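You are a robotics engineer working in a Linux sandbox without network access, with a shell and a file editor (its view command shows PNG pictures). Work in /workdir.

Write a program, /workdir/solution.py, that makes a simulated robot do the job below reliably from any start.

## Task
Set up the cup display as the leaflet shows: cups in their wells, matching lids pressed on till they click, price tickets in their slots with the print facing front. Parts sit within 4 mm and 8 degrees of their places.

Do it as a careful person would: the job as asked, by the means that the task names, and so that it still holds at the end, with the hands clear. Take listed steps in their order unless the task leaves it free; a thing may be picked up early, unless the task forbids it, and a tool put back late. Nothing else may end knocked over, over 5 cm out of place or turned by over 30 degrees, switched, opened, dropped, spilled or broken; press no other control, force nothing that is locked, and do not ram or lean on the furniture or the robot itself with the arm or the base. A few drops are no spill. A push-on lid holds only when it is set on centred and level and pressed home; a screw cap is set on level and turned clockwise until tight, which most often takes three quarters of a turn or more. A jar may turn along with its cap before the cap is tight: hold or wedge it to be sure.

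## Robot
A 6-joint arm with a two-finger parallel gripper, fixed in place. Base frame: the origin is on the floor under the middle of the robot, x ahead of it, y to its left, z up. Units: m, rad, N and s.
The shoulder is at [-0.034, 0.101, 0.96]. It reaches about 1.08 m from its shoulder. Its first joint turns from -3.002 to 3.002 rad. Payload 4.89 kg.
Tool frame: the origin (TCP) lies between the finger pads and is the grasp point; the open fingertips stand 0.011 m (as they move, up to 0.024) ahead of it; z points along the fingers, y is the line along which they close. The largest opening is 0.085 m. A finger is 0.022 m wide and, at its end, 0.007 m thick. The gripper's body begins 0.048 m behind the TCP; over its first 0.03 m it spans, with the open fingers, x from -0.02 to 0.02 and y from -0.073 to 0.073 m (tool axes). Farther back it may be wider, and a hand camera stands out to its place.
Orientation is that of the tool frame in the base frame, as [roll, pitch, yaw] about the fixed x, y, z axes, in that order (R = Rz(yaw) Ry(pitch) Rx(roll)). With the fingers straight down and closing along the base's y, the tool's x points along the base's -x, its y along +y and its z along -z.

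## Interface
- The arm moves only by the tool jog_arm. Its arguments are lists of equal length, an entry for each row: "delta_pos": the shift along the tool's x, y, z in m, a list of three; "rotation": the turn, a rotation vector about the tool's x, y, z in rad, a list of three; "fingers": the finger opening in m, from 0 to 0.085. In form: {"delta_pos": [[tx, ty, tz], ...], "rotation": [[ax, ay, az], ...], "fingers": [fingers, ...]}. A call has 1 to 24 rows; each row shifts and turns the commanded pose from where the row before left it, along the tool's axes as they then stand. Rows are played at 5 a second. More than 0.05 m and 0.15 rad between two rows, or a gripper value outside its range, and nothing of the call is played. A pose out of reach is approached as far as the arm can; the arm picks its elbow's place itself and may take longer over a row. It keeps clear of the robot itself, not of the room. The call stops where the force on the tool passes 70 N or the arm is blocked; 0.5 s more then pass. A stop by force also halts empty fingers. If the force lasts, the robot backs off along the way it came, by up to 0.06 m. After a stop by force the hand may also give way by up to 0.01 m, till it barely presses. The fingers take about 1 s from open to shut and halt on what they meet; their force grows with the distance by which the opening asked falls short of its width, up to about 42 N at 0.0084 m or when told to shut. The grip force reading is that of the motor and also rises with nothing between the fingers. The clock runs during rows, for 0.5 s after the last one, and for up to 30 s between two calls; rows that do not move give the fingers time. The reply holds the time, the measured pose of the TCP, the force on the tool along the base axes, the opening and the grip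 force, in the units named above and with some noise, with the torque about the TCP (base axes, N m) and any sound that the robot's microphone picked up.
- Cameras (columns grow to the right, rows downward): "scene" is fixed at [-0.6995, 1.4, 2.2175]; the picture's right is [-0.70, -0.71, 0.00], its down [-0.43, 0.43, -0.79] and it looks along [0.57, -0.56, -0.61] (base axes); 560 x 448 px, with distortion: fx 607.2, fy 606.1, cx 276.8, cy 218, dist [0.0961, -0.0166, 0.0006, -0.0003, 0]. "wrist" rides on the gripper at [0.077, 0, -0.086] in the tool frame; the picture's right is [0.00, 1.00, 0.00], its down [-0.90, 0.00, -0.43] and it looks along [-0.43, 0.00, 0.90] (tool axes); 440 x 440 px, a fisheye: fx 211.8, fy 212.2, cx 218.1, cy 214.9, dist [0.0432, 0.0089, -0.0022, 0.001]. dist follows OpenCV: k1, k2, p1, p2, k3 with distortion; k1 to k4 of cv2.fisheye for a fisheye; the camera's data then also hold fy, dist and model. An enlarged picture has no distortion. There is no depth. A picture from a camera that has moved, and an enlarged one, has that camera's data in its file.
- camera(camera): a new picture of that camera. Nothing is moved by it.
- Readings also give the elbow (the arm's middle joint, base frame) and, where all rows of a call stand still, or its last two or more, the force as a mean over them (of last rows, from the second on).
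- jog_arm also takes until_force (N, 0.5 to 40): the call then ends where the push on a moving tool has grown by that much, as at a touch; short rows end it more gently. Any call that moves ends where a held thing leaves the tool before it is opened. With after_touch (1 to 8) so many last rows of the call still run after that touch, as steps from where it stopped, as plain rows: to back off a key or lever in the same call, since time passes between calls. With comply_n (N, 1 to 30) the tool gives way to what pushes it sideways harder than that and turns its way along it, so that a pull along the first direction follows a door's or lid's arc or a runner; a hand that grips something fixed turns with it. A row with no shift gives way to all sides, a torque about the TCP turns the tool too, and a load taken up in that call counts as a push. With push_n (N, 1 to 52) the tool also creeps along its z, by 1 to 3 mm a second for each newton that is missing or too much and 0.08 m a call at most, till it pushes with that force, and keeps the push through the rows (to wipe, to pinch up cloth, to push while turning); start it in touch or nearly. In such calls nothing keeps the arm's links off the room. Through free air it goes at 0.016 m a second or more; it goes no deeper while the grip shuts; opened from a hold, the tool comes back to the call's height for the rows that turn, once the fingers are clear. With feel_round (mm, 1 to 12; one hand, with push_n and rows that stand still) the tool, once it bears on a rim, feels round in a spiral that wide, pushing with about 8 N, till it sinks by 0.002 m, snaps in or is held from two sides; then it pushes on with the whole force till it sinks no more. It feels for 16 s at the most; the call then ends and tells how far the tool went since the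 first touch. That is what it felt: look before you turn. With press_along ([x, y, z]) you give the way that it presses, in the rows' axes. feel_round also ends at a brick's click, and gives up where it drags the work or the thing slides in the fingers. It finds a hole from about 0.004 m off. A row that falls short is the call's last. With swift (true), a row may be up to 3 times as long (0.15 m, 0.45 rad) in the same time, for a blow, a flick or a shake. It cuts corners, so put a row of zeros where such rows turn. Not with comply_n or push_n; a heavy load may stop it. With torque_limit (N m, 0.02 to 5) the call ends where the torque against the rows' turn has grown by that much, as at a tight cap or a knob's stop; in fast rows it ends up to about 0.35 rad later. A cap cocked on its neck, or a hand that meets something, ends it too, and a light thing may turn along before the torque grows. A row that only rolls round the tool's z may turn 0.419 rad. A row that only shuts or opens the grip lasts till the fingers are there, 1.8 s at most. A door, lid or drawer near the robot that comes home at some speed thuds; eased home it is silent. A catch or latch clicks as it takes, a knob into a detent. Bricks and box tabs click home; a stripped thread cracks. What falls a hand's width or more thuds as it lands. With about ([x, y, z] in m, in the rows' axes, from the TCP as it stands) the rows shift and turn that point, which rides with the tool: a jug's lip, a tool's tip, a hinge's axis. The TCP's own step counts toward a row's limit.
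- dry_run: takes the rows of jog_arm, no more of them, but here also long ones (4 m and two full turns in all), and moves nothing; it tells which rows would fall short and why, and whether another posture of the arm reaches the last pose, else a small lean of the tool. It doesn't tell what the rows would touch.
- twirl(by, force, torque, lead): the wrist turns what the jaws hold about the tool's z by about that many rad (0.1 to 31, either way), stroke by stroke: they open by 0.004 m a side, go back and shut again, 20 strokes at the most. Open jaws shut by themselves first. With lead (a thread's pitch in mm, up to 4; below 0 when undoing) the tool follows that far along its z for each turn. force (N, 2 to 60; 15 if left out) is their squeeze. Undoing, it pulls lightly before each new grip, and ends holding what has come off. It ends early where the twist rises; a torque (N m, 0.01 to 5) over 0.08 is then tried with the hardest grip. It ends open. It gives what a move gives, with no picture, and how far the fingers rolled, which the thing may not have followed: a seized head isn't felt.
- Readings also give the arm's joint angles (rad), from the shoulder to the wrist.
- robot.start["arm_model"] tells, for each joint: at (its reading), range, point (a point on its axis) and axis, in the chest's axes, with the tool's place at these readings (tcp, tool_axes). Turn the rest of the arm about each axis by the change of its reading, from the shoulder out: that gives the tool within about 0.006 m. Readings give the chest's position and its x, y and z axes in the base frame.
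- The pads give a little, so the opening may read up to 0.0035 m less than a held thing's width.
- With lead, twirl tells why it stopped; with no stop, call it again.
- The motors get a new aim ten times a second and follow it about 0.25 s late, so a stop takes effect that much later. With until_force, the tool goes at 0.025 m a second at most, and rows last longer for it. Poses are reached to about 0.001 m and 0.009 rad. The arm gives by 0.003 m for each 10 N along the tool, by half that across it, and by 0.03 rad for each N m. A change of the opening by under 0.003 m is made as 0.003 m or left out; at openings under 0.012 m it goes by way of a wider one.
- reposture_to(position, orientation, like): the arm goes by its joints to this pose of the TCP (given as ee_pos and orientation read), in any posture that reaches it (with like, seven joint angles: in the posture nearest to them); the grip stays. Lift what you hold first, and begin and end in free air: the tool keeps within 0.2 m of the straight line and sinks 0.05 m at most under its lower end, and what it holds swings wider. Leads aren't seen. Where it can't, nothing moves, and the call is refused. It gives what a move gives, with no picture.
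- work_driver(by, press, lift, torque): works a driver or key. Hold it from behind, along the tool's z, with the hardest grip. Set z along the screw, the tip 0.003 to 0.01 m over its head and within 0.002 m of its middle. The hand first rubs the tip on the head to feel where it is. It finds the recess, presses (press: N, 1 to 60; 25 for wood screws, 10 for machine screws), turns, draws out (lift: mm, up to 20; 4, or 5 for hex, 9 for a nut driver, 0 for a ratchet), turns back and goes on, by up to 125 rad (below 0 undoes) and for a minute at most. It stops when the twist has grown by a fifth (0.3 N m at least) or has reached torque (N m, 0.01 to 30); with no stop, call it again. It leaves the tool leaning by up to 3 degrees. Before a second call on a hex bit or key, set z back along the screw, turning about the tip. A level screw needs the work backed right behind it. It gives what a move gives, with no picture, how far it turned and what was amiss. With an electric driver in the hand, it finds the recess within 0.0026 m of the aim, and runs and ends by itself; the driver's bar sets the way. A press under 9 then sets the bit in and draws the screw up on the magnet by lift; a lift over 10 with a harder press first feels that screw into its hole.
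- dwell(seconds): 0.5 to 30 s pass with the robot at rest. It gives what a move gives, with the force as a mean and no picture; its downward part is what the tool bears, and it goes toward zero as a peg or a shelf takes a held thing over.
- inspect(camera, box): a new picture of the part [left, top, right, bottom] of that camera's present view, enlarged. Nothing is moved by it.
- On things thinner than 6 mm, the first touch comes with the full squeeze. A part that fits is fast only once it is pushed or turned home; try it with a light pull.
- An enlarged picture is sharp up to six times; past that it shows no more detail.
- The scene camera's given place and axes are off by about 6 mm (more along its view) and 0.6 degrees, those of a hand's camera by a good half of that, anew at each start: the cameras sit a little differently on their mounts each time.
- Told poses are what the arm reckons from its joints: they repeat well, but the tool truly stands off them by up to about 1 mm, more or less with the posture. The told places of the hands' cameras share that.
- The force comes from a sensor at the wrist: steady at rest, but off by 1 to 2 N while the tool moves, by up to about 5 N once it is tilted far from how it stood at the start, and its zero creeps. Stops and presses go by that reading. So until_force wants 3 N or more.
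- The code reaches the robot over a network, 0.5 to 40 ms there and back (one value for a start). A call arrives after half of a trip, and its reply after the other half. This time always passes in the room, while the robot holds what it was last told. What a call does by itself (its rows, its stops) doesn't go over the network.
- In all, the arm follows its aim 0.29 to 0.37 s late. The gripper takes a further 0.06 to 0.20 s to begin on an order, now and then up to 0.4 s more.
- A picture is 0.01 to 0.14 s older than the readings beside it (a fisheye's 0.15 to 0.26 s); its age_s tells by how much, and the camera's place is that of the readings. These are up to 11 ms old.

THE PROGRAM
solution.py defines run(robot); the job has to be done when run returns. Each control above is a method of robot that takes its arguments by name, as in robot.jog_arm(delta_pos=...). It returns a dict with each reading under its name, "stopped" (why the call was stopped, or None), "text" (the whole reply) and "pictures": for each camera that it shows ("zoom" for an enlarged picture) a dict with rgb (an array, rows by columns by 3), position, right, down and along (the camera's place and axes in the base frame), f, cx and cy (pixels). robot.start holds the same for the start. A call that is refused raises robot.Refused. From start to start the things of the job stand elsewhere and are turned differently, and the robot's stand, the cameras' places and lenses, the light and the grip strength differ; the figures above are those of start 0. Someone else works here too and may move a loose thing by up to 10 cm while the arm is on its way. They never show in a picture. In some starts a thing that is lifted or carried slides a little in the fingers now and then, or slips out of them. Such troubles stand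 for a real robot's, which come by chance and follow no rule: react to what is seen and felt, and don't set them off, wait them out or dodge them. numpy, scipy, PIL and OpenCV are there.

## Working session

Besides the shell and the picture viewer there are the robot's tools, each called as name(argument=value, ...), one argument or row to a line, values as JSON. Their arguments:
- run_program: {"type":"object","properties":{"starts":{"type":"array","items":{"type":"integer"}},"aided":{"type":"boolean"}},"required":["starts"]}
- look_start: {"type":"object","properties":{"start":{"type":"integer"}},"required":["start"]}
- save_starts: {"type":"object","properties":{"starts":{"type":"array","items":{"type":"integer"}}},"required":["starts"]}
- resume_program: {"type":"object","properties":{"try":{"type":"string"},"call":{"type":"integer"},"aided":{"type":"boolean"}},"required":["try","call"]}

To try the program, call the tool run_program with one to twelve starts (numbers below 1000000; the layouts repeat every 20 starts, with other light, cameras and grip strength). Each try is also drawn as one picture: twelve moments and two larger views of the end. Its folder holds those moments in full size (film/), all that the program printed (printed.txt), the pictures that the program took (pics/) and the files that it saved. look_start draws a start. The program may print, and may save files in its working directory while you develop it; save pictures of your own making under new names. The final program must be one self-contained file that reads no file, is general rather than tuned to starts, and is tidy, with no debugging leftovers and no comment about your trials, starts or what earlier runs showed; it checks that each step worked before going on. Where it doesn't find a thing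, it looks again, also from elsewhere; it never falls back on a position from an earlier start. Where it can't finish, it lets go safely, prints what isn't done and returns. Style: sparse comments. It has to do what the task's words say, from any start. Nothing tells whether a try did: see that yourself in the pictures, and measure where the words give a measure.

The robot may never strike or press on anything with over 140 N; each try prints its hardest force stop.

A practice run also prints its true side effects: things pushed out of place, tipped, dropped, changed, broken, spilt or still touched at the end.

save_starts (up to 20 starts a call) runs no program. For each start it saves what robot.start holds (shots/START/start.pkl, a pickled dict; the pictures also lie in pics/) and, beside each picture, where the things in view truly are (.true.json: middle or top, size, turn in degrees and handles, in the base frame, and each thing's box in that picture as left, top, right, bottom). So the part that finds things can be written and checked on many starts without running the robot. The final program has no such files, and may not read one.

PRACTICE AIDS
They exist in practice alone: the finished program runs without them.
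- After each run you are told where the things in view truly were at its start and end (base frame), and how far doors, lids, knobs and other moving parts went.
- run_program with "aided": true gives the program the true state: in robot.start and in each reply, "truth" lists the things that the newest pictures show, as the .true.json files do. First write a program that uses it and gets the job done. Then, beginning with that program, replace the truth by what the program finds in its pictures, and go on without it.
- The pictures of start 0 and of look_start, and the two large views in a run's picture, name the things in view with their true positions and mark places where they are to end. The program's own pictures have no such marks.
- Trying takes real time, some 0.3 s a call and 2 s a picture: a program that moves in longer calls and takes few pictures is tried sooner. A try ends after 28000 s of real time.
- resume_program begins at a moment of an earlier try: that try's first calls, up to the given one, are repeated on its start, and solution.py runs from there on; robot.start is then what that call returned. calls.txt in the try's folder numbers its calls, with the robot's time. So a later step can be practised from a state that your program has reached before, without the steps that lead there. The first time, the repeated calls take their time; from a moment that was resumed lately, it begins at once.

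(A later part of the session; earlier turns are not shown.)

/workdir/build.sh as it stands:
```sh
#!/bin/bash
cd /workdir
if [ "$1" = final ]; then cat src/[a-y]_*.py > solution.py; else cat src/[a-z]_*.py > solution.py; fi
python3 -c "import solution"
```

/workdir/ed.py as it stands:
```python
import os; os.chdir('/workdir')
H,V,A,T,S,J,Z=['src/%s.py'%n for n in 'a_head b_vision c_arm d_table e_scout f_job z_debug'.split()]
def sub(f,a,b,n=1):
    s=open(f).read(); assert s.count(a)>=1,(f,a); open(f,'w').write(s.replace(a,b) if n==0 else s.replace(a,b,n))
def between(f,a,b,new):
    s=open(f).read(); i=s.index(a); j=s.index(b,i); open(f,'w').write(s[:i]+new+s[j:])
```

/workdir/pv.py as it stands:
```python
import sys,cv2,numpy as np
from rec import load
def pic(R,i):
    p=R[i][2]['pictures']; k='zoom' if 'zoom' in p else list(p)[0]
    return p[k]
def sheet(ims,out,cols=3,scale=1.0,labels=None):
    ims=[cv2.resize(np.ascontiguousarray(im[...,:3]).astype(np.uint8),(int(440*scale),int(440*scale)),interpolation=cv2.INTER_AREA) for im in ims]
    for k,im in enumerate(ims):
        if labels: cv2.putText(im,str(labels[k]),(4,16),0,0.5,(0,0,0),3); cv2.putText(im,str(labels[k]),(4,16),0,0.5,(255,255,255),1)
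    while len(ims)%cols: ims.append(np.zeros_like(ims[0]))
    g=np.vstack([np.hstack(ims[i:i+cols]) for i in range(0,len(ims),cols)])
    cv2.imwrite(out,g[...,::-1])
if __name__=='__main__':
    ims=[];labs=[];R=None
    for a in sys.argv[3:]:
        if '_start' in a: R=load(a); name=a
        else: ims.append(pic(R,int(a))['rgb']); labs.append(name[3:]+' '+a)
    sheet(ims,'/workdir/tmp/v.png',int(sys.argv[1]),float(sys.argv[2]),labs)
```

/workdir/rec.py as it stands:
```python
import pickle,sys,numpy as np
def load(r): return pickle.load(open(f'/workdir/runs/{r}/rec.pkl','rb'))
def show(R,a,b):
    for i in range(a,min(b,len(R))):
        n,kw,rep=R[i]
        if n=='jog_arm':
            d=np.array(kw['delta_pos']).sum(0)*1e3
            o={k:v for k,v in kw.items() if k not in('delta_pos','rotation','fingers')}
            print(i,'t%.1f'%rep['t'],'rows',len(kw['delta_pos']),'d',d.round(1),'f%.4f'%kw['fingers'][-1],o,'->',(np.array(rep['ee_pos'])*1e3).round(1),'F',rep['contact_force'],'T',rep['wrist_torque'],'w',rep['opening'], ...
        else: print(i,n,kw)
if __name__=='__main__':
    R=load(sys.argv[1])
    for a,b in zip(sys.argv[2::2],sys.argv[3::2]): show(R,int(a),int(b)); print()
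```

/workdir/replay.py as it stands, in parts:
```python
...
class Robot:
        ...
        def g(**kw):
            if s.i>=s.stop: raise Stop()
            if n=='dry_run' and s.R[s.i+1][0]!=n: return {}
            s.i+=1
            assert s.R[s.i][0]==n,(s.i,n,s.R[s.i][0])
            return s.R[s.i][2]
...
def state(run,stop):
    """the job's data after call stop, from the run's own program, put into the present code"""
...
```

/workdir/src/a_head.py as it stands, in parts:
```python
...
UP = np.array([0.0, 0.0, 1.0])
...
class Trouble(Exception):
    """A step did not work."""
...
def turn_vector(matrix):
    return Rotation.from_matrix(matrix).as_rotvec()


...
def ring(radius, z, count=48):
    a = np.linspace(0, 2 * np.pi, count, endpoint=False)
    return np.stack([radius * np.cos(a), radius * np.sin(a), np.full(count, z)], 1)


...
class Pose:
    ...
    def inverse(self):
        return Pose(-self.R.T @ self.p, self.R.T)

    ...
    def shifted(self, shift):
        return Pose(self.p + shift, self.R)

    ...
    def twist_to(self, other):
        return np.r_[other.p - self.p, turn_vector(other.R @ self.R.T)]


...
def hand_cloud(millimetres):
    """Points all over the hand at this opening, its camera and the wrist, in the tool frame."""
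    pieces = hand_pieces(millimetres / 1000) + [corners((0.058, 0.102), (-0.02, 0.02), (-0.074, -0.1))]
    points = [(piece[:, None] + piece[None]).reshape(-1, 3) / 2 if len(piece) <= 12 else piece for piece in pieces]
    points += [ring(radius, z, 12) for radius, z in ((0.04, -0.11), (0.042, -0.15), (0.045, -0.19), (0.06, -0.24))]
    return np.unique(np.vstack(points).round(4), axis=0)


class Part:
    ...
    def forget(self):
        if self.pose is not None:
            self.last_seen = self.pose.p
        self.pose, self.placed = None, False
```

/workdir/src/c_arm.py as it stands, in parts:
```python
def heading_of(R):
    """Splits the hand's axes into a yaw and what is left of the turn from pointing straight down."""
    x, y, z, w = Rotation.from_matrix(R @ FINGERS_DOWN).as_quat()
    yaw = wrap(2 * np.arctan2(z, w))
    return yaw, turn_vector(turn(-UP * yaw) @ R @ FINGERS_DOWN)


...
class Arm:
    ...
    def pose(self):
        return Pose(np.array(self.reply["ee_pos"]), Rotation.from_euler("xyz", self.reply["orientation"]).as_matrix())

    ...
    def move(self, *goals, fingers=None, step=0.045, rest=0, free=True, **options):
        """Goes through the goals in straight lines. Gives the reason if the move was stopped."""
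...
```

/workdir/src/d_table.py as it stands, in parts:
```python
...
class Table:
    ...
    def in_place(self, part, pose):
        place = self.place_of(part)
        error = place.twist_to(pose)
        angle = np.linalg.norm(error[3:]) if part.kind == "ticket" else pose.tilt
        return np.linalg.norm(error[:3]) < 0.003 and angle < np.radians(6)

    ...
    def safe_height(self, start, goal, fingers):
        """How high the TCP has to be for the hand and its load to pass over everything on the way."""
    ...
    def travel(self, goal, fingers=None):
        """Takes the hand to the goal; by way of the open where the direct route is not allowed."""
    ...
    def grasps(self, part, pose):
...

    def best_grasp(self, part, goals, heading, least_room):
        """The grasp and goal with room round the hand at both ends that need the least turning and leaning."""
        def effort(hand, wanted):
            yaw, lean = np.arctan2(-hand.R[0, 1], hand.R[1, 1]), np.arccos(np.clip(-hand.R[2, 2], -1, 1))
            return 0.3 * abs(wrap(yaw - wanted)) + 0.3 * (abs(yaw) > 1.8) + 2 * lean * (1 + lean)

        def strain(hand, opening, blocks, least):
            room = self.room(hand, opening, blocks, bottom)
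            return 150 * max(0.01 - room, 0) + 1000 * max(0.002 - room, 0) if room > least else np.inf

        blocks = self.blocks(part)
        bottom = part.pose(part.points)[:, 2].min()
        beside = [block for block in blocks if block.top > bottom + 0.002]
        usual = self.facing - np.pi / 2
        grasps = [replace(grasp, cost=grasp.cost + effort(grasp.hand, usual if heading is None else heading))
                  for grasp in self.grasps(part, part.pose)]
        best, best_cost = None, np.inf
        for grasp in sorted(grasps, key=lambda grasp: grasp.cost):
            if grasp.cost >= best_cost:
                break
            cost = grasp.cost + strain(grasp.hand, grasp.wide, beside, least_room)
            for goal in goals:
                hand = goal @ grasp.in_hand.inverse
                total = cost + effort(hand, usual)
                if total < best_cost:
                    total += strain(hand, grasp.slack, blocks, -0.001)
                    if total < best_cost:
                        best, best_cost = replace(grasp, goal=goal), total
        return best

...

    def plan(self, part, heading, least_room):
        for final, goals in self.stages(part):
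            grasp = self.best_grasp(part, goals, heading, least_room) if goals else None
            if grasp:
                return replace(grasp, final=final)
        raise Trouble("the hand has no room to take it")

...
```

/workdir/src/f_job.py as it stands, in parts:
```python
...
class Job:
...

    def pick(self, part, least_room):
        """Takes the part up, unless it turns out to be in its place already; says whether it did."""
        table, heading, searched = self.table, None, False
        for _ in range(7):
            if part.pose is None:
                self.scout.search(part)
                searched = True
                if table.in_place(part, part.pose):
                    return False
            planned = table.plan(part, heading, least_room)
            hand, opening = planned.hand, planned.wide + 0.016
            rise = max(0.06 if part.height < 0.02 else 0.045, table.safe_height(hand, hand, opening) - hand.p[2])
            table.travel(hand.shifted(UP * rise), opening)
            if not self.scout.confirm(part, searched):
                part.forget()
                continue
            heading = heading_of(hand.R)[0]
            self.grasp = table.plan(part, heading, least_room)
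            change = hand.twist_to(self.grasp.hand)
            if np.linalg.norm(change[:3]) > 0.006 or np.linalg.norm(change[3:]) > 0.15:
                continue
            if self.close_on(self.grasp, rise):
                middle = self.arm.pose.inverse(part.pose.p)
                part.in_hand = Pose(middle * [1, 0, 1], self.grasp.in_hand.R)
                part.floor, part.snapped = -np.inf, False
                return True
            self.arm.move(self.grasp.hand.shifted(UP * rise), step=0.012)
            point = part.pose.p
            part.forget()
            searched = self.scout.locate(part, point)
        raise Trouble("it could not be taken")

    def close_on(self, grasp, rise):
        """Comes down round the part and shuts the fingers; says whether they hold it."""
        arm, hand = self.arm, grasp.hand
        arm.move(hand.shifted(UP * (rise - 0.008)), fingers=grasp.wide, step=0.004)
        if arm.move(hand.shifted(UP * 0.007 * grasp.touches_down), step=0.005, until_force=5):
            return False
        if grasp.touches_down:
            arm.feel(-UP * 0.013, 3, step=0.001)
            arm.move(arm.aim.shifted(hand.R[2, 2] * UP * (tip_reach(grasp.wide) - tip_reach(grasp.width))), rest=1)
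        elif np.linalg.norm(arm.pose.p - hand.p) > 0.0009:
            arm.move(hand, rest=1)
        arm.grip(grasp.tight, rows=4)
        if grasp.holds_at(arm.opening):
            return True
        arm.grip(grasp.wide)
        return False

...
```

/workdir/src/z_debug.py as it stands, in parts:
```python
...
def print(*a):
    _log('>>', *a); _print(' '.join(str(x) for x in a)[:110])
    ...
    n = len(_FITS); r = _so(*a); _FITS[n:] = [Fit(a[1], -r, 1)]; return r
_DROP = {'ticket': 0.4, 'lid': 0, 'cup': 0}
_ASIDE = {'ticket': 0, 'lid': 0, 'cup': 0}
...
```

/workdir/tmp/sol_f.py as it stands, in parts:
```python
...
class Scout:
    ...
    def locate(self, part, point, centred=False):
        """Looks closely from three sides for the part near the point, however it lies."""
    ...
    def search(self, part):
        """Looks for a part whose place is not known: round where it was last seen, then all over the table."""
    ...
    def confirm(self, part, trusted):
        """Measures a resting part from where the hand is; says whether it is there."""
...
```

run_program(
  starts=[2,5,8,10,13,15,1,4],
)

```text
start 2: the program ran to its end; ended at 686 s after 655 calls; force stops 0; side effects: none; picture: runs/025_start2/film.png
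truly, at the start (base frame, m): yellow cup middle [0.705, 0.54, 0.749], turned -90.0 degrees; red cup middle [0.606, 0.475, 0.752], turned -46.0 degrees; green cup middle [0.79, 0.457, 0.754], turned -90.0 degrees; orange cup middle [0.62, 0.54, 0.757], turned -90.0 degrees; blue cup middle [0.79, 0.54, 0.76], turned -90.0 degrees; purple cup middle [0.705, 0.457, 0.762], turned -90.0 degrees; yellow price ticket middle [0.617, 0.215, 0.752], turned -90.0 degrees; red price ticket middle [0.617, 0.084, 0.752], turned -90.0 degrees; green price ticket middle [0.617, 0.345, 0.752], turned -90.0 degrees; orange price ticket middle [0.617, 0.019, 0.752], turned -90.0 degrees; blue price ticket middle [0.617, 0.149, 0.752], turned -90.0 degrees; purple price ticket middle [0.617, 0.28, 0.752], turned -90.0 degrees; yellow lid middle [0.615, -0.178, 0.737], turned -90.0 degrees; red lid middle [0.789, -0.178, 0.737], turned -90.0 degrees; green lid middle [0.702, -0.093, 0.737], turned -90.0 degrees; orange lid middle [0.789, -0.093, 0.737], turned -90.0 degrees
truly, at the end (base frame, m): red cup middle [0.772, 0.283, 0.774], turned -46.0 degrees; green cup middle [0.771, 0.216, 0.776], turned -89.0 degrees; orange cup middle [0.771, 0.147, 0.779], turned -90.0 degrees; blue cup middle [0.77, 0.08, 0.782], turned -90.0 degrees; purple cup middle [0.772, 0.013, 0.784], turned -89.0 degrees; yellow price ticket middle [0.701, 0.352, 0.755], turned -90.0 degrees; red price ticket middle [0.701, 0.284, 0.755], turned -90.0 degrees; green price ticket middle [0.702, 0.216, 0.755], turned -90.0 degrees; orange price ticket middle [0.701, 0.148, 0.755], turned -90.0 degrees; blue price ticket middle [0.701, 0.08, 0.755], turned -90.0 degrees; purple price ticket middle [0.701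, 0.013, 0.755], turned -90.0 degrees; yellow lid middle [0.77, 0.351, 0.787], turned -90.0 degrees; red lid middle [0.772, 0.283, 0.792], turned -60.0 degrees; green lid middle [0.771, 0.216, 0.797], turned -90.0 degrees; orange lid middle [0.771, 0.147, 0.803], turned -130.0 degrees; blue lid middle [0.77, 0.08, 0.808], turned -90.0 degrees
orange ticket: INJECTED drop at 0.47
green ticket: INJECTED drop at 0.78
The display is set up.

start 5: the program ran to its end; ended at 1988 s after 1762 calls; force stops 0; side effects: none; picture: runs/025_start5/film.png
truly, at the start (base frame, m): yellow cup middle [0.555, 0.49, 0.749], turned -90.0 degrees; red cup middle [0.47, 0.407, 0.752], turned -90.0 degrees; green cup middle [0.64, 0.407, 0.754], turned -90.0 degrees; orange cup middle [0.47, 0.49, 0.757], turned -90.0 degrees; blue cup middle [0.64, 0.49, 0.76], turned -90.0 degrees; purple cup middle [0.555, 0.407, 0.762], turned -90.0 degrees; yellow price ticket middle [0.467, 0.165, 0.752], turned -90.0 degrees; red price ticket middle [0.467, 0.034, 0.752], turned -90.0 degrees; green price ticket middle [0.467, 0.295, 0.752], turned -90.0 degrees; orange price ticket middle [0.467, -0.031, 0.752], turned -90.0 degrees; blue price ticket middle [0.467, 0.099, 0.752], turned -90.0 degrees; purple price ticket middle [0.467, 0.23, 0.752], turned -90.0 degrees; yellow lid middle [0.465, -0.228, 0.737], turned -90.0 degrees; red lid middle [0.631, -0.246, 0.737], turned 141.0 degrees; green lid middle [0.552, -0.143, 0.737], turned -90.0 degrees; orange lid middle [0.639, -0.143, 0.737], turned -90.0 degrees
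truly, at the end (base frame, m): yellow cup middle [0.622, 0.303, 0.771], turned -82.0 degrees; red cup middle [0.622, 0.233, 0.774], turned -91.0 degrees; green cup middle [0.622, 0.167, 0.776], turned -90.0 degrees; orange cup middle [0.622, 0.099, 0.779], turned -88.0 degrees; blue cup middle [0.62, 0.029, 0.782], turned -89.0 degrees; purple cup middle [0.621, -0.037, 0.784], turned -90.0 degrees; yellow price ticket middle [0.551, 0.302, 0.755], turned -90.0 degrees; red price ticket middle [0.551, 0.234, 0.755], turned -90.0 degrees; green price ticket middle [0.498, 0.284, 0.733], turned -90.0 degrees; orange price ticket middle [0.551, 0.098, 0.755], turned -90.0 degrees; blue price ticket middle [0.551, 0.031, 0.755], turned -90.0 degrees; purple price ticket middle [0.551, -0.038, 0.755], turned -90.0 degrees; yellow lid middle [0.622, 0.303, 0.787], turned 143.0 degrees; red lid middle [0.622, 0.233, 0.792], turned 141.0 degrees; green lid middle [0.622, 0.167, 0.797], turned -90.0 degrees; orange lid middle [0.622, 0.099, 0.803], turned -129.0 degrees
yellow lid: the way was cut short: stopped in row 11: the held thing left the tool; the commanded pose is now 
purple ticket: INJECTED drop at 0.70
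blue ticket: INJECTED drop at 0.50
green ticket: INJECTED drop at 0.05
green ticket: it could not be taken
red ticket: INJECTED drop at 0.18
green ticket: it could not be taken
green ticket: it could not be taken
green ticket: it could not be taken
green ticket: it could not be taken
green ticket: it could not be taken
green ticket: it could not be taken
Not done: green ticket

start 8: the program ran to its end; ended at 748 s after 688 calls; force stops 0; side effects: none; picture: runs/025_start8/film.png
truly, at the start (base frame, m): yellow cup middle [0.605, 0.44, 0.749], turned -90.0 degrees; red cup middle [0.52, 0.357, 0.752], turned -90.0 degrees; green cup middle [0.69, 0.357, 0.754], turned -90.0 degrees; orange cup middle [0.52, 0.44, 0.757], turned -90.0 degrees; blue cup middle [0.69, 0.44, 0.76], turned -90.0 degrees; purple cup middle [0.605, 0.357, 0.762], turned -90.0 degrees; yellow price ticket middle [0.517, 0.115, 0.752], turned -90.0 degrees; red price ticket middle [0.517, -0.016, 0.752], turned -90.0 degrees; green price ticket middle [0.517, 0.245, 0.752], turned -90.0 degrees; orange price ticket middle [0.517, -0.081, 0.752], turned -90.0 degrees; blue price ticket middle [0.517, 0.049, 0.752], turned -90.0 degrees; purple price ticket middle [0.517, 0.18, 0.752], turned -90.0 degrees; yellow lid middle [0.515, -0.278, 0.737], turned -90.0 degrees; red lid middle [0.689, -0.278, 0.737], turned -90.0 degrees; green lid middle [0.602, -0.193, 0.737], turned -90.0 degrees; orange lid middle [0.689, -0.193, 0.737], turned -90.0 degrees
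truly, at the end (base frame, m): yellow cup middle [0.672, 0.251, 0.771], turned -90.0 degrees; red cup middle [0.672, 0.183, 0.774], turned -91.0 degrees; green cup middle [0.671, 0.116, 0.776], turned -90.0 degrees; orange cup middle [0.671, 0.047, 0.779], turned -89.0 degrees; blue cup middle [0.67, -0.021, 0.782], turned -90.0 degrees; purple cup middle [0.672, -0.087, 0.784], turned -89.0 degrees; yellow price ticket middle [0.601, 0.251, 0.755], turned -90.0 degrees; red price ticket middle [0.601, 0.184, 0.755], turned -90.0 degrees; green price ticket middle [0.6, 0.116, 0.755], turned -90.0 degrees; orange price ticket middle [0.602, 0.048, 0.755], turned -90.0 degrees; blue price ticket middle [0.601, -0.02, 0.755], turned -90.0 degrees; purple price ticket middle [0.601, -0.088, 0.755], turned -90.0 degrees; yellow lid middle [0.672, 0.251, 0.787], turned -90.0 degrees; red lid middle [0.672, 0.183, 0.792], turned -71.0 degrees; green lid middle [0.671, 0.116, 0.797], turned -90.0 degrees; orange lid middle [0.671, 0.047, 0.803], turned -127.0 degrees
green ticket: INJECTED drop at 0.02
green ticket: it could not be taken
yellow ticket: INJECTED drop at 0.61
The display is set up.

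start 10: the program ran to its end; ended at 652 s after 627 calls; force stops 0; side effects: none; picture: runs/025_start10/film.png
truly, at the start (base frame, m): yellow cup middle [0.545, 0.33, 0.749], turned -72.0 degrees; red cup middle [0.47, 0.257, 0.752], turned -90.0 degrees; green cup middle [0.64, 0.257, 0.754], turned -90.0 degrees; orange cup middle [0.47, 0.34, 0.757], turned -90.0 degrees; blue cup middle [0.64, 0.34, 0.76], turned -90.0 degrees; purple cup middle [0.555, 0.257, 0.762], turned -90.0 degrees; yellow price ticket middle [0.467, 0.015, 0.752], turned -90.0 degrees; red price ticket middle [0.467, -0.116, 0.752], turned -90.0 degrees; green price ticket middle [0.467, 0.145, 0.752], turned -90.0 degrees; orange price ticket middle [0.467, -0.181, 0.752], turned -90.0 degrees; blue price ticket middle [0.467, -0.051, 0.752], turned -90.0 degrees; purple price ticket middle [0.467, 0.08, 0.752], turned -90.0 degrees; yellow lid middle [0.465, -0.378, 0.737], turned -90.0 degrees; red lid middle [0.639, -0.378, 0.737], turned -90.0 degrees; green lid middle [0.552, -0.293, 0.737], turned -90.0 degrees; orange lid middle [0.639, -0.293, 0.737], turned -90.0 degrees
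truly, at the end (base frame, m): yellow cup middle [0.622, 0.153, 0.771], turned -73.0 degrees; red cup middle [0.622, 0.084, 0.774], turned -90.0 degrees; green cup middle [0.621, 0.016, 0.776], turned -90.0 degrees; orange cup middle [0.621, -0.052, 0.779], turned -90.0 degrees; blue cup middle [0.621, -0.119, 0.782], turned -90.0 degrees; purple cup middle [0.622, -0.188, 0.784], turned -89.0 degrees; yellow price ticket middle [0.551, 0.151, 0.755], turned -90.0 degrees; red price ticket middle [0.551, 0.084, 0.755], turned -90.0 degrees; green price ticket middle [0.551, 0.016, 0.755], turned -90.0 degrees; orange price ticket middle [0.551, -0.052, 0.755], turned -90.0 degrees; blue price ticket middle [0.551, -0.119, 0.755], turned -90.0 degrees; purple price ticket middle [0.551, -0.187, 0.755], turned -90.0 degrees; yellow lid middle [0.622, 0.153, 0.787], turned -90.0 degrees; red lid middle [0.622, 0.084, 0.792], turned -70.0 degrees; green lid middle [0.621, 0.016, 0.797], turned -90.0 degrees; orange lid middle [0.621, -0.052, 0.803], turned -130.0 degrees
green ticket: INJECTED drop at 0.64
red ticket: INJECTED drop at -0.07
yellow ticket: INJECTED drop at 0.78
The display is set up.

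start 13: the program ran to its end; ended at 644 s after 668 calls; force stops 0; side effects: none; picture: runs/025_start13/film.png
truly, at the start (base frame, m): yellow cup middle [0.755, 0.49, 0.749], turned -90.0 degrees; red cup middle [0.67, 0.407, 0.752], turned -90.0 degrees; green cup middle [0.84, 0.407, 0.754], turned -90.0 degrees; orange cup middle [0.67, 0.49, 0.757], turned -90.0 degrees; blue cup middle [0.84, 0.49, 0.76], turned -90.0 degrees; purple cup middle [0.755, 0.407, 0.762], turned -90.0 degrees; yellow price ticket middle [0.667, 0.165, 0.752], turned -90.0 degrees; red price ticket middle [0.667, 0.034, 0.752], turned -90.0 degrees; green price ticket middle [0.667, 0.295, 0.752], turned -90.0 degrees; orange price ticket middle [0.667, -0.031, 0.752], turned -90.0 degrees; blue price ticket middle [0.667, 0.099, 0.752], turned -90.0 degrees; purple price ticket middle [0.667, 0.23, 0.752], turned -90.0 degrees; yellow lid middle [0.665, -0.228, 0.737], turned -90.0 degrees; red lid middle [0.839, -0.228, 0.737], turned -90.0 degrees; green lid middle [0.752, -0.143, 0.737], turned -90.0 degrees; orange lid middle [0.839, -0.143, 0.737], turned -90.0 degrees
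truly, at the end (base frame, m): yellow cup middle [0.821, 0.302, 0.771], turned -90.0 degrees; red cup middle [0.821, 0.234, 0.774], turned -90.0 degrees; green cup middle [0.82, 0.165, 0.776], turned -90.0 degrees; orange cup middle [0.821, 0.098, 0.779], turned -90.0 degrees; blue cup middle [0.822, 0.031, 0.782], turned -79.0 degrees; purple cup middle [0.822, -0.038, 0.784], turned -90.0 degrees; yellow price ticket middle [0.752, 0.302, 0.755], turned -90.0 degrees; red price ticket middle [0.751, 0.233, 0.755], turned -90.0 degrees; green price ticket middle [0.751, 0.166, 0.755], turned -90.0 degrees; orange price ticket middle [0.751, 0.098, 0.755], turned -90.0 degrees; blue price ticket middle [0.751, 0.03, 0.755], turned -90.0 degrees; purple price ticket middle [0.752, -0.037, 0.755], turned -90.0 degrees; yellow lid middle [0.821, 0.302, 0.787], turned -90.0 degrees; red lid middle [0.821, 0.234, 0.792], turned -60.0 degrees; green lid middle [0.82, 0.165, 0.797], turned -90.0 degrees; orange lid middle [0.821, 0.098, 0.803], turned -130.0 degrees
purple ticket: INJECTED drop at 0.74
purple ticket: it does not go in
The display is set up.

start 15: the program ran to its end; ended at 745 s after 777 calls; force stops 0; side effects: none; picture: runs/025_start15/film.png
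truly, at the start (base frame, m): yellow cup middle [0.74, 0.347, 0.749], turned 1.0 degrees; red cup middle [0.67, 0.257, 0.752], turned -90.0 degrees; green cup middle [0.84, 0.257, 0.754], turned -90.0 degrees; orange cup middle [0.67, 0.34, 0.757], turned -90.0 degrees; blue cup middle [0.84, 0.34, 0.76], turned -90.0 degrees; purple cup middle [0.755, 0.257, 0.762], turned -90.0 degrees; yellow price ticket middle [0.667, 0.015, 0.752], turned -90.0 degrees; red price ticket middle [0.667, -0.116, 0.752], turned -90.0 degrees; green price ticket middle [0.667, 0.145, 0.752], turned -90.0 degrees; orange price ticket middle [0.667, -0.181, 0.752], turned -90.0 degrees; blue price ticket middle [0.667, -0.051, 0.752], turned -90.0 degrees; purple price ticket middle [0.667, 0.08, 0.752], turned -90.0 degrees; yellow lid middle [0.681, -0.374, 0.737], turned 92.0 degrees; red lid middle [0.839, -0.378, 0.737], turned -90.0 degrees; green lid middle [0.752, -0.293, 0.737], turned -90.0 degrees; orange lid middle [0.839, -0.293, 0.737], turned -90.0 degrees
truly, at the end (base frame, m): yellow cup middle [0.821, 0.151, 0.771], turned 1.0 degrees; red cup middle [0.821, 0.083, 0.774], turned -90.0 degrees; green cup middle [0.82, 0.016, 0.776], turned -90.0 degrees; orange cup middle [0.821, -0.051, 0.779], turned -90.0 degrees; blue cup middle [0.82, -0.12, 0.782], turned -90.0 degrees; purple cup middle [0.822, -0.188, 0.784], turned -90.0 degrees; yellow price ticket middle [0.751, 0.151, 0.755], turned -90.0 degrees; red price ticket middle [0.751, 0.084, 0.755], turned -90.0 degrees; green price ticket middle [0.751, 0.015, 0.755], turned -90.0 degrees; orange price ticket middle [0.751, -0.052, 0.755], turned -90.0 degrees; blue price ticket middle [0.751, -0.121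, 0.755], turned -90.0 degrees; purple price ticket middle [0.751, -0.187, 0.755], turned -90.0 degrees; yellow lid middle [0.821, 0.151, 0.787], turned 92.0 degrees; red lid middle [0.821, 0.083, 0.792], turned -60.0 degrees; green lid middle [0.82, 0.016, 0.797], turned -90.0 degrees; orange lid middle [0.821, -0.051, 0.803], turned -130.0 degrees
blue ticket: INJECTED drop at 0.02
orange ticket: INJECTED drop at 0.35
orange ticket: the way was cut short: stopped in row 15: the held thing left the tool; the commanded pose is n
orange ticket: it does not go in
red ticket: INJECTED drop at 0.64
The display is set up.

start 1: the program ran to its end; ended at 603 s after 585 calls; force stops 0; side effects: none; picture: runs/025_start1/film.png
truly, at the start (base frame, m): yellow cup middle [0.636, 0.472, 0.749], turned 77.0 degrees; red cup middle [0.57, 0.407, 0.752], turned -90.0 degrees; green cup middle [0.74, 0.407, 0.754], turned -90.0 degrees; orange cup middle [0.57, 0.49, 0.757], turned -90.0 degrees; blue cup middle [0.74, 0.49, 0.76], turned -90.0 degrees; purple cup middle [0.655, 0.407, 0.762], turned -90.0 degrees; yellow price ticket middle [0.567, 0.165, 0.752], turned -90.0 degrees; red price ticket middle [0.567, 0.034, 0.752], turned -90.0 degrees; green price ticket middle [0.567, 0.295, 0.752], turned -90.0 degrees; orange price ticket middle [0.567, -0.031, 0.752], turned -90.0 degrees; blue price ticket middle [0.567, 0.099, 0.752], turned -90.0 degrees; purple price ticket middle [0.567, 0.23, 0.752], turned -90.0 degrees; yellow lid middle [0.565, -0.228, 0.737], turned -90.0 degrees; red lid middle [0.739, -0.228, 0.737], turned -90.0 degrees; green lid middle [0.652, -0.143, 0.737], turned -90.0 degrees; orange lid middle [0.739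, -0.143, 0.737], turned -90.0 degrees
truly, at the end (base frame, m): yellow cup middle [0.722, 0.302, 0.771], turned 76.0 degrees; red cup middle [0.721, 0.234, 0.774], turned -90.0 degrees; green cup middle [0.721, 0.166, 0.776], turned -90.0 degrees; orange cup middle [0.72, 0.099, 0.779], turned -91.0 degrees; blue cup middle [0.72, 0.031, 0.782], turned -90.0 degrees; purple cup middle [0.722, -0.038, 0.784], turned -89.0 degrees; yellow price ticket middle [0.651, 0.302, 0.755], turned -90.0 degrees; red price ticket middle [0.651, 0.233, 0.755], turned -90.0 degrees; green price ticket middle [0.651, 0.167, 0.755], turned -90.0 degrees; orange price ticket middle [0.651, 0.098, 0.755], turned -90.0 degrees; blue price ticket middle [0.651, 0.031, 0.755], turned -90.0 degrees; purple price ticket middle [0.651, -0.037, 0.755], turned -90.0 degrees; yellow lid middle [0.722, 0.302, 0.787], turned -79.0 degrees; red lid middle [0.721, 0.234, 0.792], turned -70.0 degrees; green lid middle [0.721, 0.166, 0.797], turned -90.0 degrees; orange lid middle [0.72, 0.099, 0.803], turned -121.0 degrees
red ticket: INJECTED drop at 0.64
yellow ticket: INJECTED drop at 0.87
The display is set up.

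start 4: the program ran to its end; ended at 582 s after 574 calls; force stops 0; side effects: none; picture: runs/025_start4/film.png
truly, at the start (base frame, m): yellow cup middle [0.605, 0.44, 0.749], turned -90.0 degrees; red cup middle [0.502, 0.344, 0.752], turned 43.0 degrees; green cup middle [0.69, 0.357, 0.754], turned -90.0 degrees; orange cup middle [0.52, 0.44, 0.757], turned -90.0 degrees; blue cup middle [0.69, 0.44, 0.76], turned -90.0 degrees; purple cup middle [0.605, 0.357, 0.762], turned -90.0 degrees; yellow price ticket middle [0.517, 0.115, 0.752], turned -90.0 degrees; red price ticket middle [0.517, -0.016, 0.752], turned -90.0 degrees; green price ticket middle [0.517, 0.245, 0.752], turned -90.0 degrees; orange price ticket middle [0.517, -0.081, 0.752], turned -90.0 degrees; blue price ticket middle [0.517, 0.049, 0.752], turned -90.0 degrees; purple price ticket middle [0.517, 0.18, 0.752], turned -90.0 degrees; yellow lid middle [0.515, -0.278, 0.737], turned -90.0 degrees; red lid middle [0.689, -0.278, 0.737], turned -90.0 degrees; green lid middle [0.602, -0.193, 0.737], turned -90.0 degrees; orange lid middle [0.689, -0.193, 0.737], turned -90.0 degrees
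truly, at the end (base frame, m): yellow cup middle [0.671, 0.252, 0.771], turned -90.0 degrees; red cup middle [0.672, 0.183, 0.774], turned 43.0 degrees; green cup middle [0.67, 0.115, 0.776], turned -90.0 degrees; orange cup middle [0.671, 0.048, 0.779], turned -90.0 degrees; blue cup middle [0.67, -0.019, 0.782], turned -91.0 degrees; purple cup middle [0.672, -0.087, 0.784], turned -91.0 degrees; yellow price ticket middle [0.601, 0.252, 0.755], turned -90.0 degrees; red price ticket middle [0.601, 0.184, 0.755], turned -90.0 degrees; green price ticket middle [0.601, 0.117, 0.755], turned -90.0 degrees; orange price ticket middle [0.601, 0.048, 0.755], turned -90.0 degrees; blue price ticket middle [0.6, -0.02, 0.755], turned -90.0 degrees; purple price ticket middle [0.601, -0.088, 0.755], turned -90.0 degrees; yellow lid middle [0.671, 0.252, 0.787], turned -90.0 degrees; red lid middle [0.672, 0.183, 0.792], turned -70.0 degrees; green lid middle [0.67, 0.115, 0.797], turned -90.0 degrees; orange lid middle [0.671, 0.048, 0.803], turned -130.0 degrees
blue ticket: INJECTED drop at 0.09
The display is set up.
```

```bash
cd /workdir; grep -c DETOUR runs/025_*/log.txt; grep -h "! dry" runs/025_*/log.txt | head; grep -n -A45 "green ticket: INJECTED" runs/025_start5/log.txt | cut -c1-220; echo; grep -n -A40 "green ticket: INJECTED" runs/025_start8/log.txt | cut -c1-220
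```

```text
runs/025_start1/log.txt:0
runs/025_start10/log.txt:0
runs/025_start13/log.txt:0
runs/025_start15/log.txt:0
runs/025_start2/log.txt:0
runs/025_start4/log.txt:0
runs/025_start5/log.txt:2
runs/025_start8/log.txt:0
153:>> green ticket: INJECTED drop at 0.05
154-  [347 585s] locate green ticket at [492.   283.16 748.75] True sup [0.29, 0.33, 0.28, 0.99, 0.99, 0.99, 0.98, 0.99, 0.52, -1.0, -1.0, -1.0, -1.0, -1.0] [498.35 283.98 734.75] [-0.1 90.   0.1]
155-  [347 585s] search green ticket [498.35 283.98 734.75] [-0.1 90.   0.1]
156-  [349 591s] confirm green ticket True sup [1.0] [498.98 284.03 732.84] [-0.2 90.   0.2]
157-  [351 596s] close_on False w 0.0544 rise 62
158-  [359 610s] locate green ticket at [498.98 284.03 732.84] True sup [0.29, 0.28, 0.31, 0.92, 0.94, 0.9, 0.95, 0.46, 0.44, -0.95, -1.0, -1.0, -0.96, -0.46, -0.46] [498.26 284.02 734.75] [-0.2 90.   0.2]
159-  [361 616s] confirm green ticket True sup [0.93] [499.42 284.41 733.36] [-0.2 90.   0.2]
160-  [363 621s] close_on False w 0.0544 rise 62
161-  [371 635s] locate green ticket at [499.42 284.41 733.36] True sup [0.26, 0.29, 0.29, 0.96, 0.97, 0.98, 0.94, 0.54, 0.39, -0.99, -0.99, -0.99, -0.99, -0.4] [498.27 284.15 734.75] [-0.1 90.   0.1]
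162-  [373 641s] confirm green ticket True sup [0.99] [499.33 284.08 732.75] [-0.2 90.   0.2]
163-  [379 651s] close_on False w 0.0544 rise 62
164-  [387 665s] locate green ticket at [499.33 284.08 732.75] True sup [0.32, 0.26, 0.26, 0.92, 0.92, 0.93, 0.89, 0.42, 0.4, -0.95, -0.95, -0.95, -0.99, -0.44, -0.41] [498.26 283.98 734.75] [-0.2 90.   0.2]
165-  [389 671s] confirm green ticket True sup [0.99] [499.17 284.27 732.95] [-0.2 90.   0.2]
166-  [391 676s] close_on False w 0.0544 rise 62
167-  [399 689s] locate green ticket at [499.17 284.27 732.95] True sup [0.26, 0.3, 0.3, 0.89, 0.89, 0.89, 0.89, 0.89, 0.45, -0.99, -0.99, -0.99, -0.99, -0.99, -0.46] [498.33 283.93 734.75] [-0.2 90.   0.2]
168-  [401 696s] confirm green ticket True sup [0.99] [499.1  284.37 733.16] [-0.2 90.   0.2]
169-  [403 700s] close_on False w 0.0544 rise 62
170-  [411 714s] locate green ticket at [499.1  284.37 733.16] True sup [0.27, 0.27, 0.27, 0.93, 0.94, 0.94, 0.93, 0.46, 0.39, -1.0, -1.0, -1.0, -1.0, -0.46, -0.4] [498.41 284.09 734.75] [-0.2 90.   0.2]
171-  [413 720s] confirm green ticket True sup [0.99] [499.27 284.15 732.95] [-0.2 90.   0.2]
172-  [415 724s] close_on False w 0.0544 rise 62
173-  [423 738s] locate green ticket at [499.27 284.15 732.95] True sup [0.3, 0.28, 0.26, 0.78, 0.78, 0.78, 0.77, 0.78, 0.53, -0.96, -0.96, -0.96, -0.95, -0.96, -0.54] [498.47 283.71 734.75] [-0.4 90.   0.4]
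174-  [425 745s] confirm green ticket True sup [0.97] [499.09 284.1  733.05] [-0.2 90.   0.2]
175-  [427 749s] close_on False w 0.0544 rise 62
176-  [435 763s] locate green ticket at [499.09 284.1  733.05] True sup [0.3, 0.3, 0.28, 0.98, 0.97, 0.97, 0.99, 0.47, 0.54, -0.99, -0.99, -0.99, -0.99, -0.46, -0.56] [498.31 284.07 734.75] [-0.2 90.   0.2]
177->> green ticket: it could not be taken
178-  [437 766s] confirm red ticket True sup [1.0] [467.31  34.54 753.48] [0. 0. 0.]
179-  [440 772s] close_on True w 0.0022 rise 45
180-  [440 772s] pick red ticket w 0.0022 f 29 yaw -90 lean -0 final True in_hand [-0.35  0.   29.92] [-127.3 -127.3    0. ]
181->> red ticket: INJECTED drop at 0.18
182-  [453 793s] locate red ticket at [493.18  71.68 748.75] True sup [0.2, 0.17, 0.18, 0.84, 0.84, 0.83, 0.84, 0.37, 0.85, -0.92, -0.93, -0.93, -0.92, -0.37, -0.88] [498.7   68.89 734.75] [-127.    -0.5 -127. ]
183-  [453 793s] search red ticket [498.7   68.89 734.75] [-127.    -0.5 -127. ]
184-  [455 799s] confirm red ticket True sup [1.0] [499.27  69.07 733.9 ] [-127.2   -0.1 -127.2]
185-  [460 810s] close_on True w 0.0439 rise 45
186-  [460 810s] pick red ticket w 0.0439 f 10 yaw 0 lean 34 final False in_hand [ 9.7  -0.   20.98] [  84.     0.  -159.2]
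187-  [463 819s] weigh_grip True w 0.0439 sup [1.0, 0.42] change [ 0.45 -0.16  0.7 ] [-0.1 -0.   0.3]
188-  [467 827s] set_down [ 552.3  -142.99  751.59] [-64.8 156.4   6.5]
189-  [477 844s] locate red ticket at [ 533.88 -153.1   748.75] True sup [0.37, 0.22, 0.28, 0.8, 0.8, 0.8, 0.42, 0.8, 0.86, -0.98, -0.98, -0.98, -0.45, -0.98, -0.86] [ 541.23 -154.29  734.75] [ 101.1   41.5 -101.1]
190-  [477 844s] search red ticket [ 541.23 -154.29  734.75] [ 101.1   41.5 -101.1]
191-  [479 850s] confirm red ticket True sup [0.94] [ 540.56 -154.98  733.11] [ 101.2   41.3 -101.2]
192-  [484 861s] close_on True w 0.0439 rise 69
193-  [484 861s] pick red ticket w 0.0439 f 14 yaw -135 lean -43 final True in_hand [-3.23 -0.   27.89] [   0. -133.    0.]
194-  [487 870s] weigh_grip True w 0.0439 sup [1.0, 1.0] change [-1.08  0.54  0.34] [-0.  -0.1  0.2]
195-  [487 870s] sees_stand True
196-  [490 874s] sink short -1.0 off [0.17 0.07] F [1.5, -0.6, 4.6]
197-  [495 881s] seated red ticket True sup 0.99 [ 0.29  0.19 -1.78] [-0.   0.1 -0. ]
198-  [497 886s] confirm yellow ticket True sup [1.0] [467.48 165.01 753.5 ] [ 0.   0.  -0.2]

125:>> green ticket: INJECTED drop at 0.02
126-  [274 454s] locate green ticket at [503.4  238.84 748.35] True sup [0.16, 0.15, 0.19, 0.87, 0.87, 0.86, 0.3, 0.87, 0.27, -0.98, -0.97, -0.97, -0.29, -0.98, -0.27] [506.07 238.38 744.95] [ -0.2 -90.   -0.2]
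127-  [274 454s] search green ticket [506.07 238.38 744.95] [ -0.2 -90.   -0.2]
128-  [276 462s] confirm green ticket True sup [0.93] [506.41 238.52 743.96] [ -0.4 -90.   -0.3]
129-  [278 468s] confirm green ticket True sup [1.0] [506.04 238.55 744.72] [ -0.3 -90.   -0.3]
130-  [280 476s] confirm green ticket True sup [0.94] [506.31 238.44 744.01] [ -0.3 -90.   -0.3]
131-  [282 483s] confirm green ticket True sup [1.0] [506.15 238.52 744.71] [ -0.3 -90.   -0.3]
132-  [284 491s] confirm green ticket True sup [0.99] [506.03 238.48 743.86] [ -0.3 -90.   -0.3]
133-  [286 497s] confirm green ticket True sup [1.0] [506.25 238.44 744.67] [ -0.3 -90.   -0.3]
134-  [288 505s] confirm green ticket True sup [0.99] [506.38 238.28 743.66] [ -0.4 -90.   -0.4]
135->> green ticket: it could not be taken
136-  [292 514s] confirm red ticket True sup [1.0] [516.44 -15.69 753.09] [ 0. -0.  0.]
137-  [295 520s] close_on True w 0.0019 rise 45
138-  [295 520s] pick red ticket w 0.0019 f 18 yaw -90 lean -0 final True in_hand [ 0.21  0.   30.01] [-127.3 -127.3    0. ]
139-  [297 522s] weigh_grip True w 0.0019 sup [] change [-0.33 -0.5   0.  ] [ 0. -0.  0.]
140-  [297 522s] sees_stand True
141-  [300 527s] sink short -0.6 off [-0.28  0.07] F [1.2, -0.6, 0.8]
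142-  [304 535s] seated red ticket True sup 0.99 [-0.08  0.65 -0.74] [ 0.1 -0.  -0. ]
143-  [306 540s] confirm yellow ticket True sup [1.0] [516.2  115.1  753.01] [ 0.  -0.1 -0. ]
144-  [309 545s] close_on True w 0.0019 rise 45
145-  [309 545s] pick yellow ticket w 0.0019 f 18 yaw -90 lean -0 final True in_hand [ 0.   -0.   30.19] [-127.3 -127.3    0.1]
146->> yellow ticket: INJECTED drop at 0.61
147-  [322 567s] locate yellow ticket at [558.16 201.73 748.35] True sup [0.42, 0.44, 0.37, 0.8, 0.8, 0.79, 0.41, 0.8, 0.8, -0.81, -0.81, -0.81, -0.41, -0.81, -0.81] [565.05 200.29 734.35] [ 0.2 90.  -0.2]
148-  [322 567s] search yellow ticket [565.05 200.29 734.35] [ 0.2 90.  -0.2]
149-  [324 572s] confirm yellow ticket True sup [0.89] [565.61 200.27 733.34] [-0.1 90.   0. ]
150-  [329 581s] close_on True w 0.0442 rise 45
151-  [329 581s] pick yellow ticket w 0.0442 f 8 yaw -0 lean 0 final False in_hand [-9.91 -0.   20.76] [  0. -90.  -0.]
152-  [331 586s] weigh_grip True w 0.0442 sup [1.0, 0.96] change [-0.17 -0.63  0.07] [ 0.1  0.3 -0.1]
153-  [335 594s] set_down [519.77 357.43 734.35] [ 69.3  69.3 -69.3]
154-  [343 607s] locate yellow ticket at [510.89 357.58 748.35] True sup [0.31, 0.35, 0.37, 0.75, 0.74, 0.75, 0.74, 0.74, 0.74, -0.77, -0.77, -0.77, -0.77, -0.77, -0.77] [519.87 358.14 734.35] [ 69.1  69.4 -69.1]
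155-  [343 607s] search yellow ticket [519.87 358.14 734.35] [ 69.1  69.4 -69.1]
156-  [345 612s] confirm yellow ticket True sup [1.0] [519.72 357.62 732.13] [ 69.3  69.3 -69.3]
157-  [350 623s] close_on True w 0.0442 rise 71
158-  [350 623s] pick yellow ticket w 0.0442 f 8 yaw -90 lean -52 final True in_hand [-4.69  0.   29.63] [  -0.  -141.6    0. ]
159-  [353 631s] weigh_grip True w 0.0442 sup [0.85, 1.0] change [ 0.8   0.35 -1.16] [-0.3 -3.   0.2]
160-  [353 631s] sees_stand True
161-  [356 636s] sink short -0.6 off [-0.09 -0.13] F [-0.6, 0.5, 1.0]
162-  [360 640s] seated yellow ticket True sup 0.99 [ 0.33 -0.26 -0.95] [0.  0.1 0. ]
163-  [368 652s] locate green ticket at [501.84 238.62 748.35] True sup [0.18, 0.17, 0.17, 0.92, 0.92, 0.92, 0.92, 0.28, 0.27, -0.96, -0.96, -0.96, -0.96, -0.27, -0.26] [505.68 238.28 745.34] [ -0.2 -90.   -0.2]
164-  [368 652s] search green ticket [505.68 238.28 745.34] [ -0.2 -90.   -0.2]
165-  [370 659s] confirm green ticket True sup [1.0] [506.27 238.47 744.41] [ -0.3 -90.   -0.3]
```

```bash
cd /workdir; python3 rec.py 025_start5 348 352 373 380 | cut -c1-220; python3 - <<'EOF'
import pickle, numpy as np
R=pickle.load(open('runs/025_start5/rec.pkl','rb'))
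for i in (350,351,375,376): print(i,R[i][2]['orientation'],R[i][2]['joint angles'])
EOF
cat t19.py; ls runs/025_start5/ ; ls runs/025_start5/pics | head -100 | tail -30
```

```text
348 t591.4 rows 21 d [-54.2   0.8  46.2] f0.0700 {} -> [515.2 283.7 818.3] F [-0.7, 0.6, -3.5] T [-0.09, 0.3, 0.13] w 0.0706 0.0  
349 inspect {'camera': 'wrist', 'box': [168, 212, 264, 307]}
350 t593.1 rows 3 d [-7.2  0.1  6.8] f0.0540 {} -> [515.5 283.9 808.2] F [-0.6, 0.7, -4.1] T [-0.1, 0.36, 0.13] w 0.0544 0.1  
351 t595.8 rows 10 d [-31.7   0.   34. ] f0.0540 {'until_force': 5} -> [516.2 284.2 766.4] F [-1.9, 0.6, -3.3] T [-0.09, 0.16, 0.11] w 0.0544 0.0 stopped in row 10: the force on the tool changed by as much  

373 inspect {'camera': 'wrist', 'box': [168, 212, 263, 307]}
374 t642.7 rows 3 d [-7.9  0.1  6.9] f0.0540 {} -> [515.4 283.9 808.9] F [-1.4, 0.8, -2.8] T [-0.12, 0.16, 0.13] w 0.0544 0.1  
375 t645.3 rows 10 d [-32.4   0.1  33.8] f0.0540 {'until_force': 5} -> [516.9 284.3 764. ] F [-2.6, 0.6, 1.0] T [-0.09, -0.27, 0.15] w 0.0544 0.0  
376 t646.4 rows 13 d [-8.7  0.1  9.6] f0.0540 {'until_force': 3} -> [517.  284.6 764. ] F [-1.7, 0.3, -0.8] T [-0.07, -0.05, 0.1] w 0.0544 0.0 stopped in row 3: the force on the tool changed by as much a 
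377 t647.4 rows 2 d [ 0.9 -0.  -0.9] f0.0540 {} -> [516.1 284.1 765.7] F [-1.5, 0.7, -0.9] T [-0.06, -0.04, 0.14] w 0.0544 0.1  
378 t649.2 rows 4 d [0. 0. 0.] f0.0400 {} -> [516.4 284.2 765.4] F [-1.6, 0.3, -1.0] T [-0.02, -0.06, 0.09] w 0.0403 0.0  
379 t650.8 rows 3 d [0. 0. 0.] f0.0540 {} -> [516.9 284.2 765.1] F [-1.6, 1.0, -0.5] T [-0.1, -0.09, 0.15] w 0.0544 0.0  

350 [-3.141, -0.751, -3.133] [0.234, 0.712, 0.0, 1.484, 1.457, 1.419, 0.166]
351 [3.141, -0.747, -3.133] [0.234, 0.771, 0.0, 1.503, 1.539, 1.419, 0.166]
375 [-3.134, -0.735, -3.14] [0.236, 0.771, 0.0, 1.508, 1.557, 1.422, 0.175]
376 [-3.137, -0.731, -3.138] [0.236, 0.77, 0.0, 1.51, 1.56, 1.422, 0.175]
from dev import *
from replay import state
import time
def show(p):
    t=time.time(); g=tb.plan(p,None,0.002); h=g.goal@g.in_hand.inverse
    print('  ',p.name,'final',g.final,'pick',np.degrees(heading_of(g.hand.R)[0]).round(),np.degrees(heading_of(g.hand.R)[1]).round(),g.touches_down,'put',np.degrees(heading_of(h.R)[0]).round(),np.degrees(heading_of(h.R)[1]).round(),(g.goal.p*1e3).round(),g.goal.R[:,2],'%.1fs'%(time.time()-t)); return g
for run,call,name,pose in (('017_start7',114,'red cup',('651.09 252.86 752.09','-100. -7.5 102.9')),('017_start4',677,'yellow lid',('541.16 -41.71 745.7','-11.8 -160.8 2.3')),('017_start11',246,'red lid',('832.82 226.04 739.42','-180 -1.3 0')),('015_start5',389,'yellow ticket',('507.42 262.72 735.34','-0.2 -90 0.2'))):
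    job,R,cal=state(run,call); tb=job.table; p=[q for q in tb.parts if q.name==name][0]; p.pose=pose_of(*pose); p.floor=-np.inf; print(run)
    for k in range(5):
        try: g=show(p)
        except Trouble as e: print(e); break
        if g.final: break
        p.pose=g.goal
        if p.kind=='ticket' and abs(p.pose.R[2,2])>0.5: p.pose=p.resting(np.r_[p.pose.p[:2],tb.board],turn(UP*p.pose.yaw)@turn([0,np.pi/2,0]))
calls.txt
film
film.png
log.txt
pics
printed.txt
rec.pkl
solution.py
1065_zoom.json
1065_zoom.png
1077_zoom.json
1077_zoom.png
1080_zoom.json
1080_zoom.png
1083_zoom.json
1083_zoom.png
1086_zoom.json
1086_zoom.png
1097_zoom.json
1097_zoom.png
109_zoom.json
109_zoom.png
1100_zoom.json
1100_zoom.png
1103_zoom.json
1103_zoom.png
1106_zoom.json
1106_zoom.png
1117_zoom.json
1117_zoom.png
1121_zoom.json
1121_zoom.png
1124_zoom.json
1124_zoom.png
1127_zoom.json
1127_zoom.png
1138_zoom.json
1138_zoom.png
```

```bash
cd /workdir; cat > e10.py <<'EOF'
from ed import *
between(J, "    def pick(self", "    def close_on(", '''    def pick(self, part, least_room):
        """Takes the part up, unless it turns out to be in its place already; says whether it did."""
        table, heading, searched, replanned, missed = self.table, None, False, False, []
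        for _ in range(8):
            if part.pose is None:
                self.scout.search(part)
                searched = True
                if table.in_place(part, part.pose):
                    return False
            planned = table.plan(part, heading, least_room, missed)
            rise = self.approach(part, planned)
            if not self.scout.confirm(part, searched):
                part.forget()
                continue
            heading = heading_of(planned.hand.R)[0]
            self.grasp = table.plan(part, heading, least_room, missed)
            change = planned.hand.twist_to(self.grasp.hand)
            if np.linalg.norm(change[:3]) > 0.006 or np.linalg.norm(change[3:]) > 0.15:
                if not replanned:
                    replanned = True
                    continue
                rise = self.approach(part, self.grasp)
            if self.close_on(self.grasp, rise):
                middle = self.arm.pose.inverse(part.pose.p)
                part.in_hand = Pose(middle * [1, 0, 1], self.grasp.in_hand.R)
                part.floor, part.snapped = -np.inf, False
                return True
            self.arm.move(self.grasp.hand.shifted(UP * rise), step=0.012)
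            point = part.pose.p
            part.forget()
            searched, replanned = self.scout.locate(part, point), False
            unmoved = searched and np.linalg.norm(part.pose.p - point) < 0.005
            missed = missed + [self.grasp.hand.R] if unmoved else []
        raise Trouble("it could not be taken")

    def approach(self, part, grasp):
        """Brings the open hand over the grasp; gives how far above it."""
        hand, opening = grasp.hand, grasp.wide + 0.016
        rise = max(0.06 if part.height < 0.02 else 0.045, self.table.safe_height(hand, hand, opening) - hand.p[2])
        self.table.travel(hand.shifted(UP * rise), opening)
        return rise

''')
sub(T, "def best_grasp(self, part, goals, heading, least_room):", "def best_grasp(self, part, goals, heading, least_room, missed):")
sub(T, """                  for grasp in self.grasps(part, part.pose)]
""", """                  for grasp in self.grasps(part, part.pose)
                  if all(np.linalg.norm(turn_vector(axes.T @ grasp.hand.R)) > 0.28 for axes in missed)]
""")
sub(T, """    def plan(self, part, heading, least_room):
""", """    def plan(self, part, heading, least_room, missed):
        \"\"\"The next grasp of the part; none with the hand turned as in one that has missed.\"\"\"
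""")
sub(T, "self.best_grasp(part, goals, heading, least_room) if", "self.best_grasp(part, goals, heading, least_room, missed) if")
sub(H, """    points += [ring(radius, z, 12) for radius, z in ((0.04, -0.11), (0.042, -0.15), (0.045, -0.19), (0.06, -0.24))]
""", """    body = ((0.045, -0.09), (0.042, -0.11), (0.042, -0.15), (0.045, -0.19), (0.06, -0.24))
    points += [ring(radius, z, 12) for radius, z in body]
""")
EOF
python3 e10.py && ./build.sh && cat > t30.py <<'EOF'
from dev import *
from replay import state
import time
def show(p,missed):
    t=time.time(); g=tb.plan(p,None,0.002,missed); h=g.goal@g.in_hand.inverse
    print('  ',p.name,'final',g.final,'pick',np.degrees(heading_of(g.hand.R)[0]).round(),np.degrees(heading_of(g.hand.R)[1]).round(),g.touches_down,'put',np.degrees(heading_of(h.R)[0]).round(),np.degrees(heading_of(h.R)[1]).round(),(g.goal.p*1e3).round(),g.goal.R[:,2],'%.1fs'%(time.time()-t)); return g
for run,call,name in (('025_start5',349,'green ticket'),('025_start8',276,'green ticket')):
    job,R,cal=state(run,call); tb=job.table; p=[q for q in tb.parts if q.name==name][0]; print(run); missed=[]
    for k in range(5):
        try: g=show(p,missed)
        except Trouble as e: print(e); break
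        missed.append(g.hand.R)
EOF
python3 t30.py
```

```text
025_start5
   green ticket final False pick 0.0 [-0. -0.  0.] True put 0.0 [ 0.  0. -0.] [ 465. -228.  735.] [1. 0. 0.] 0.4s
   green ticket final False pick 0.0 [ -0. -17.   0.] True put 0.0 [  0. -17.  -0.] [ 465. -228.  735.] [1. 0. 0.] 0.5s
   green ticket final False pick 0.0 [-0. 17.  0.] True put 0.0 [ 0. 17. -0.] [ 465. -228.  735.] [1. 0. 0.] 0.5s
   green ticket final False pick 0.0 [-0. 34.  0.] True put 0.0 [ 0. 34. -0.] [ 465. -228.  735.] [1. 0. 0.] 0.6s
   green ticket final False pick 0.0 [ -0. -34.   0.] True put 45.0 [ -0. -34.   0.] [471. 407. 735.] [0.71 0.71 0.  ] 0.6s
025_start8
   green ticket final False pick -0.0 [ -0. -34.   0.] True put -90.0 [ 0. 67. -0.] [520. 357. 751.] [-0.   -0.2   0.98] 0.8s
   green ticket final False pick -0.0 [-0.  6. -0.] True put -90.0 [ 0.  6. -0.] [520. 357. 734.] [0. 1. 0.] 1.1s
   green ticket final False pick -0.0 [-0. 26.  0.] True put -45.0 [-0. 26.  0.] [ 602. -278.  734.] [-0.71  0.71  0.  ] 1.2s
   green ticket final False pick -0.0 [-0. 43. -0.] True put -45.0 [-0. 43.  0.] [520. 440. 734.] [-0.71  0.71  0.  ] 1.1s
the hand has no room to take it
```

```bash
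cd /workdir; sed -i "s/_DROP = {'ticket': 0.4, 'lid': 0, 'cup': 0}/_DROP = {'ticket': 0.4, 'lid': 0.12, 'cup': 0.12}/" src/z_debug.py && ./build.sh
```

```text
(no output)
```

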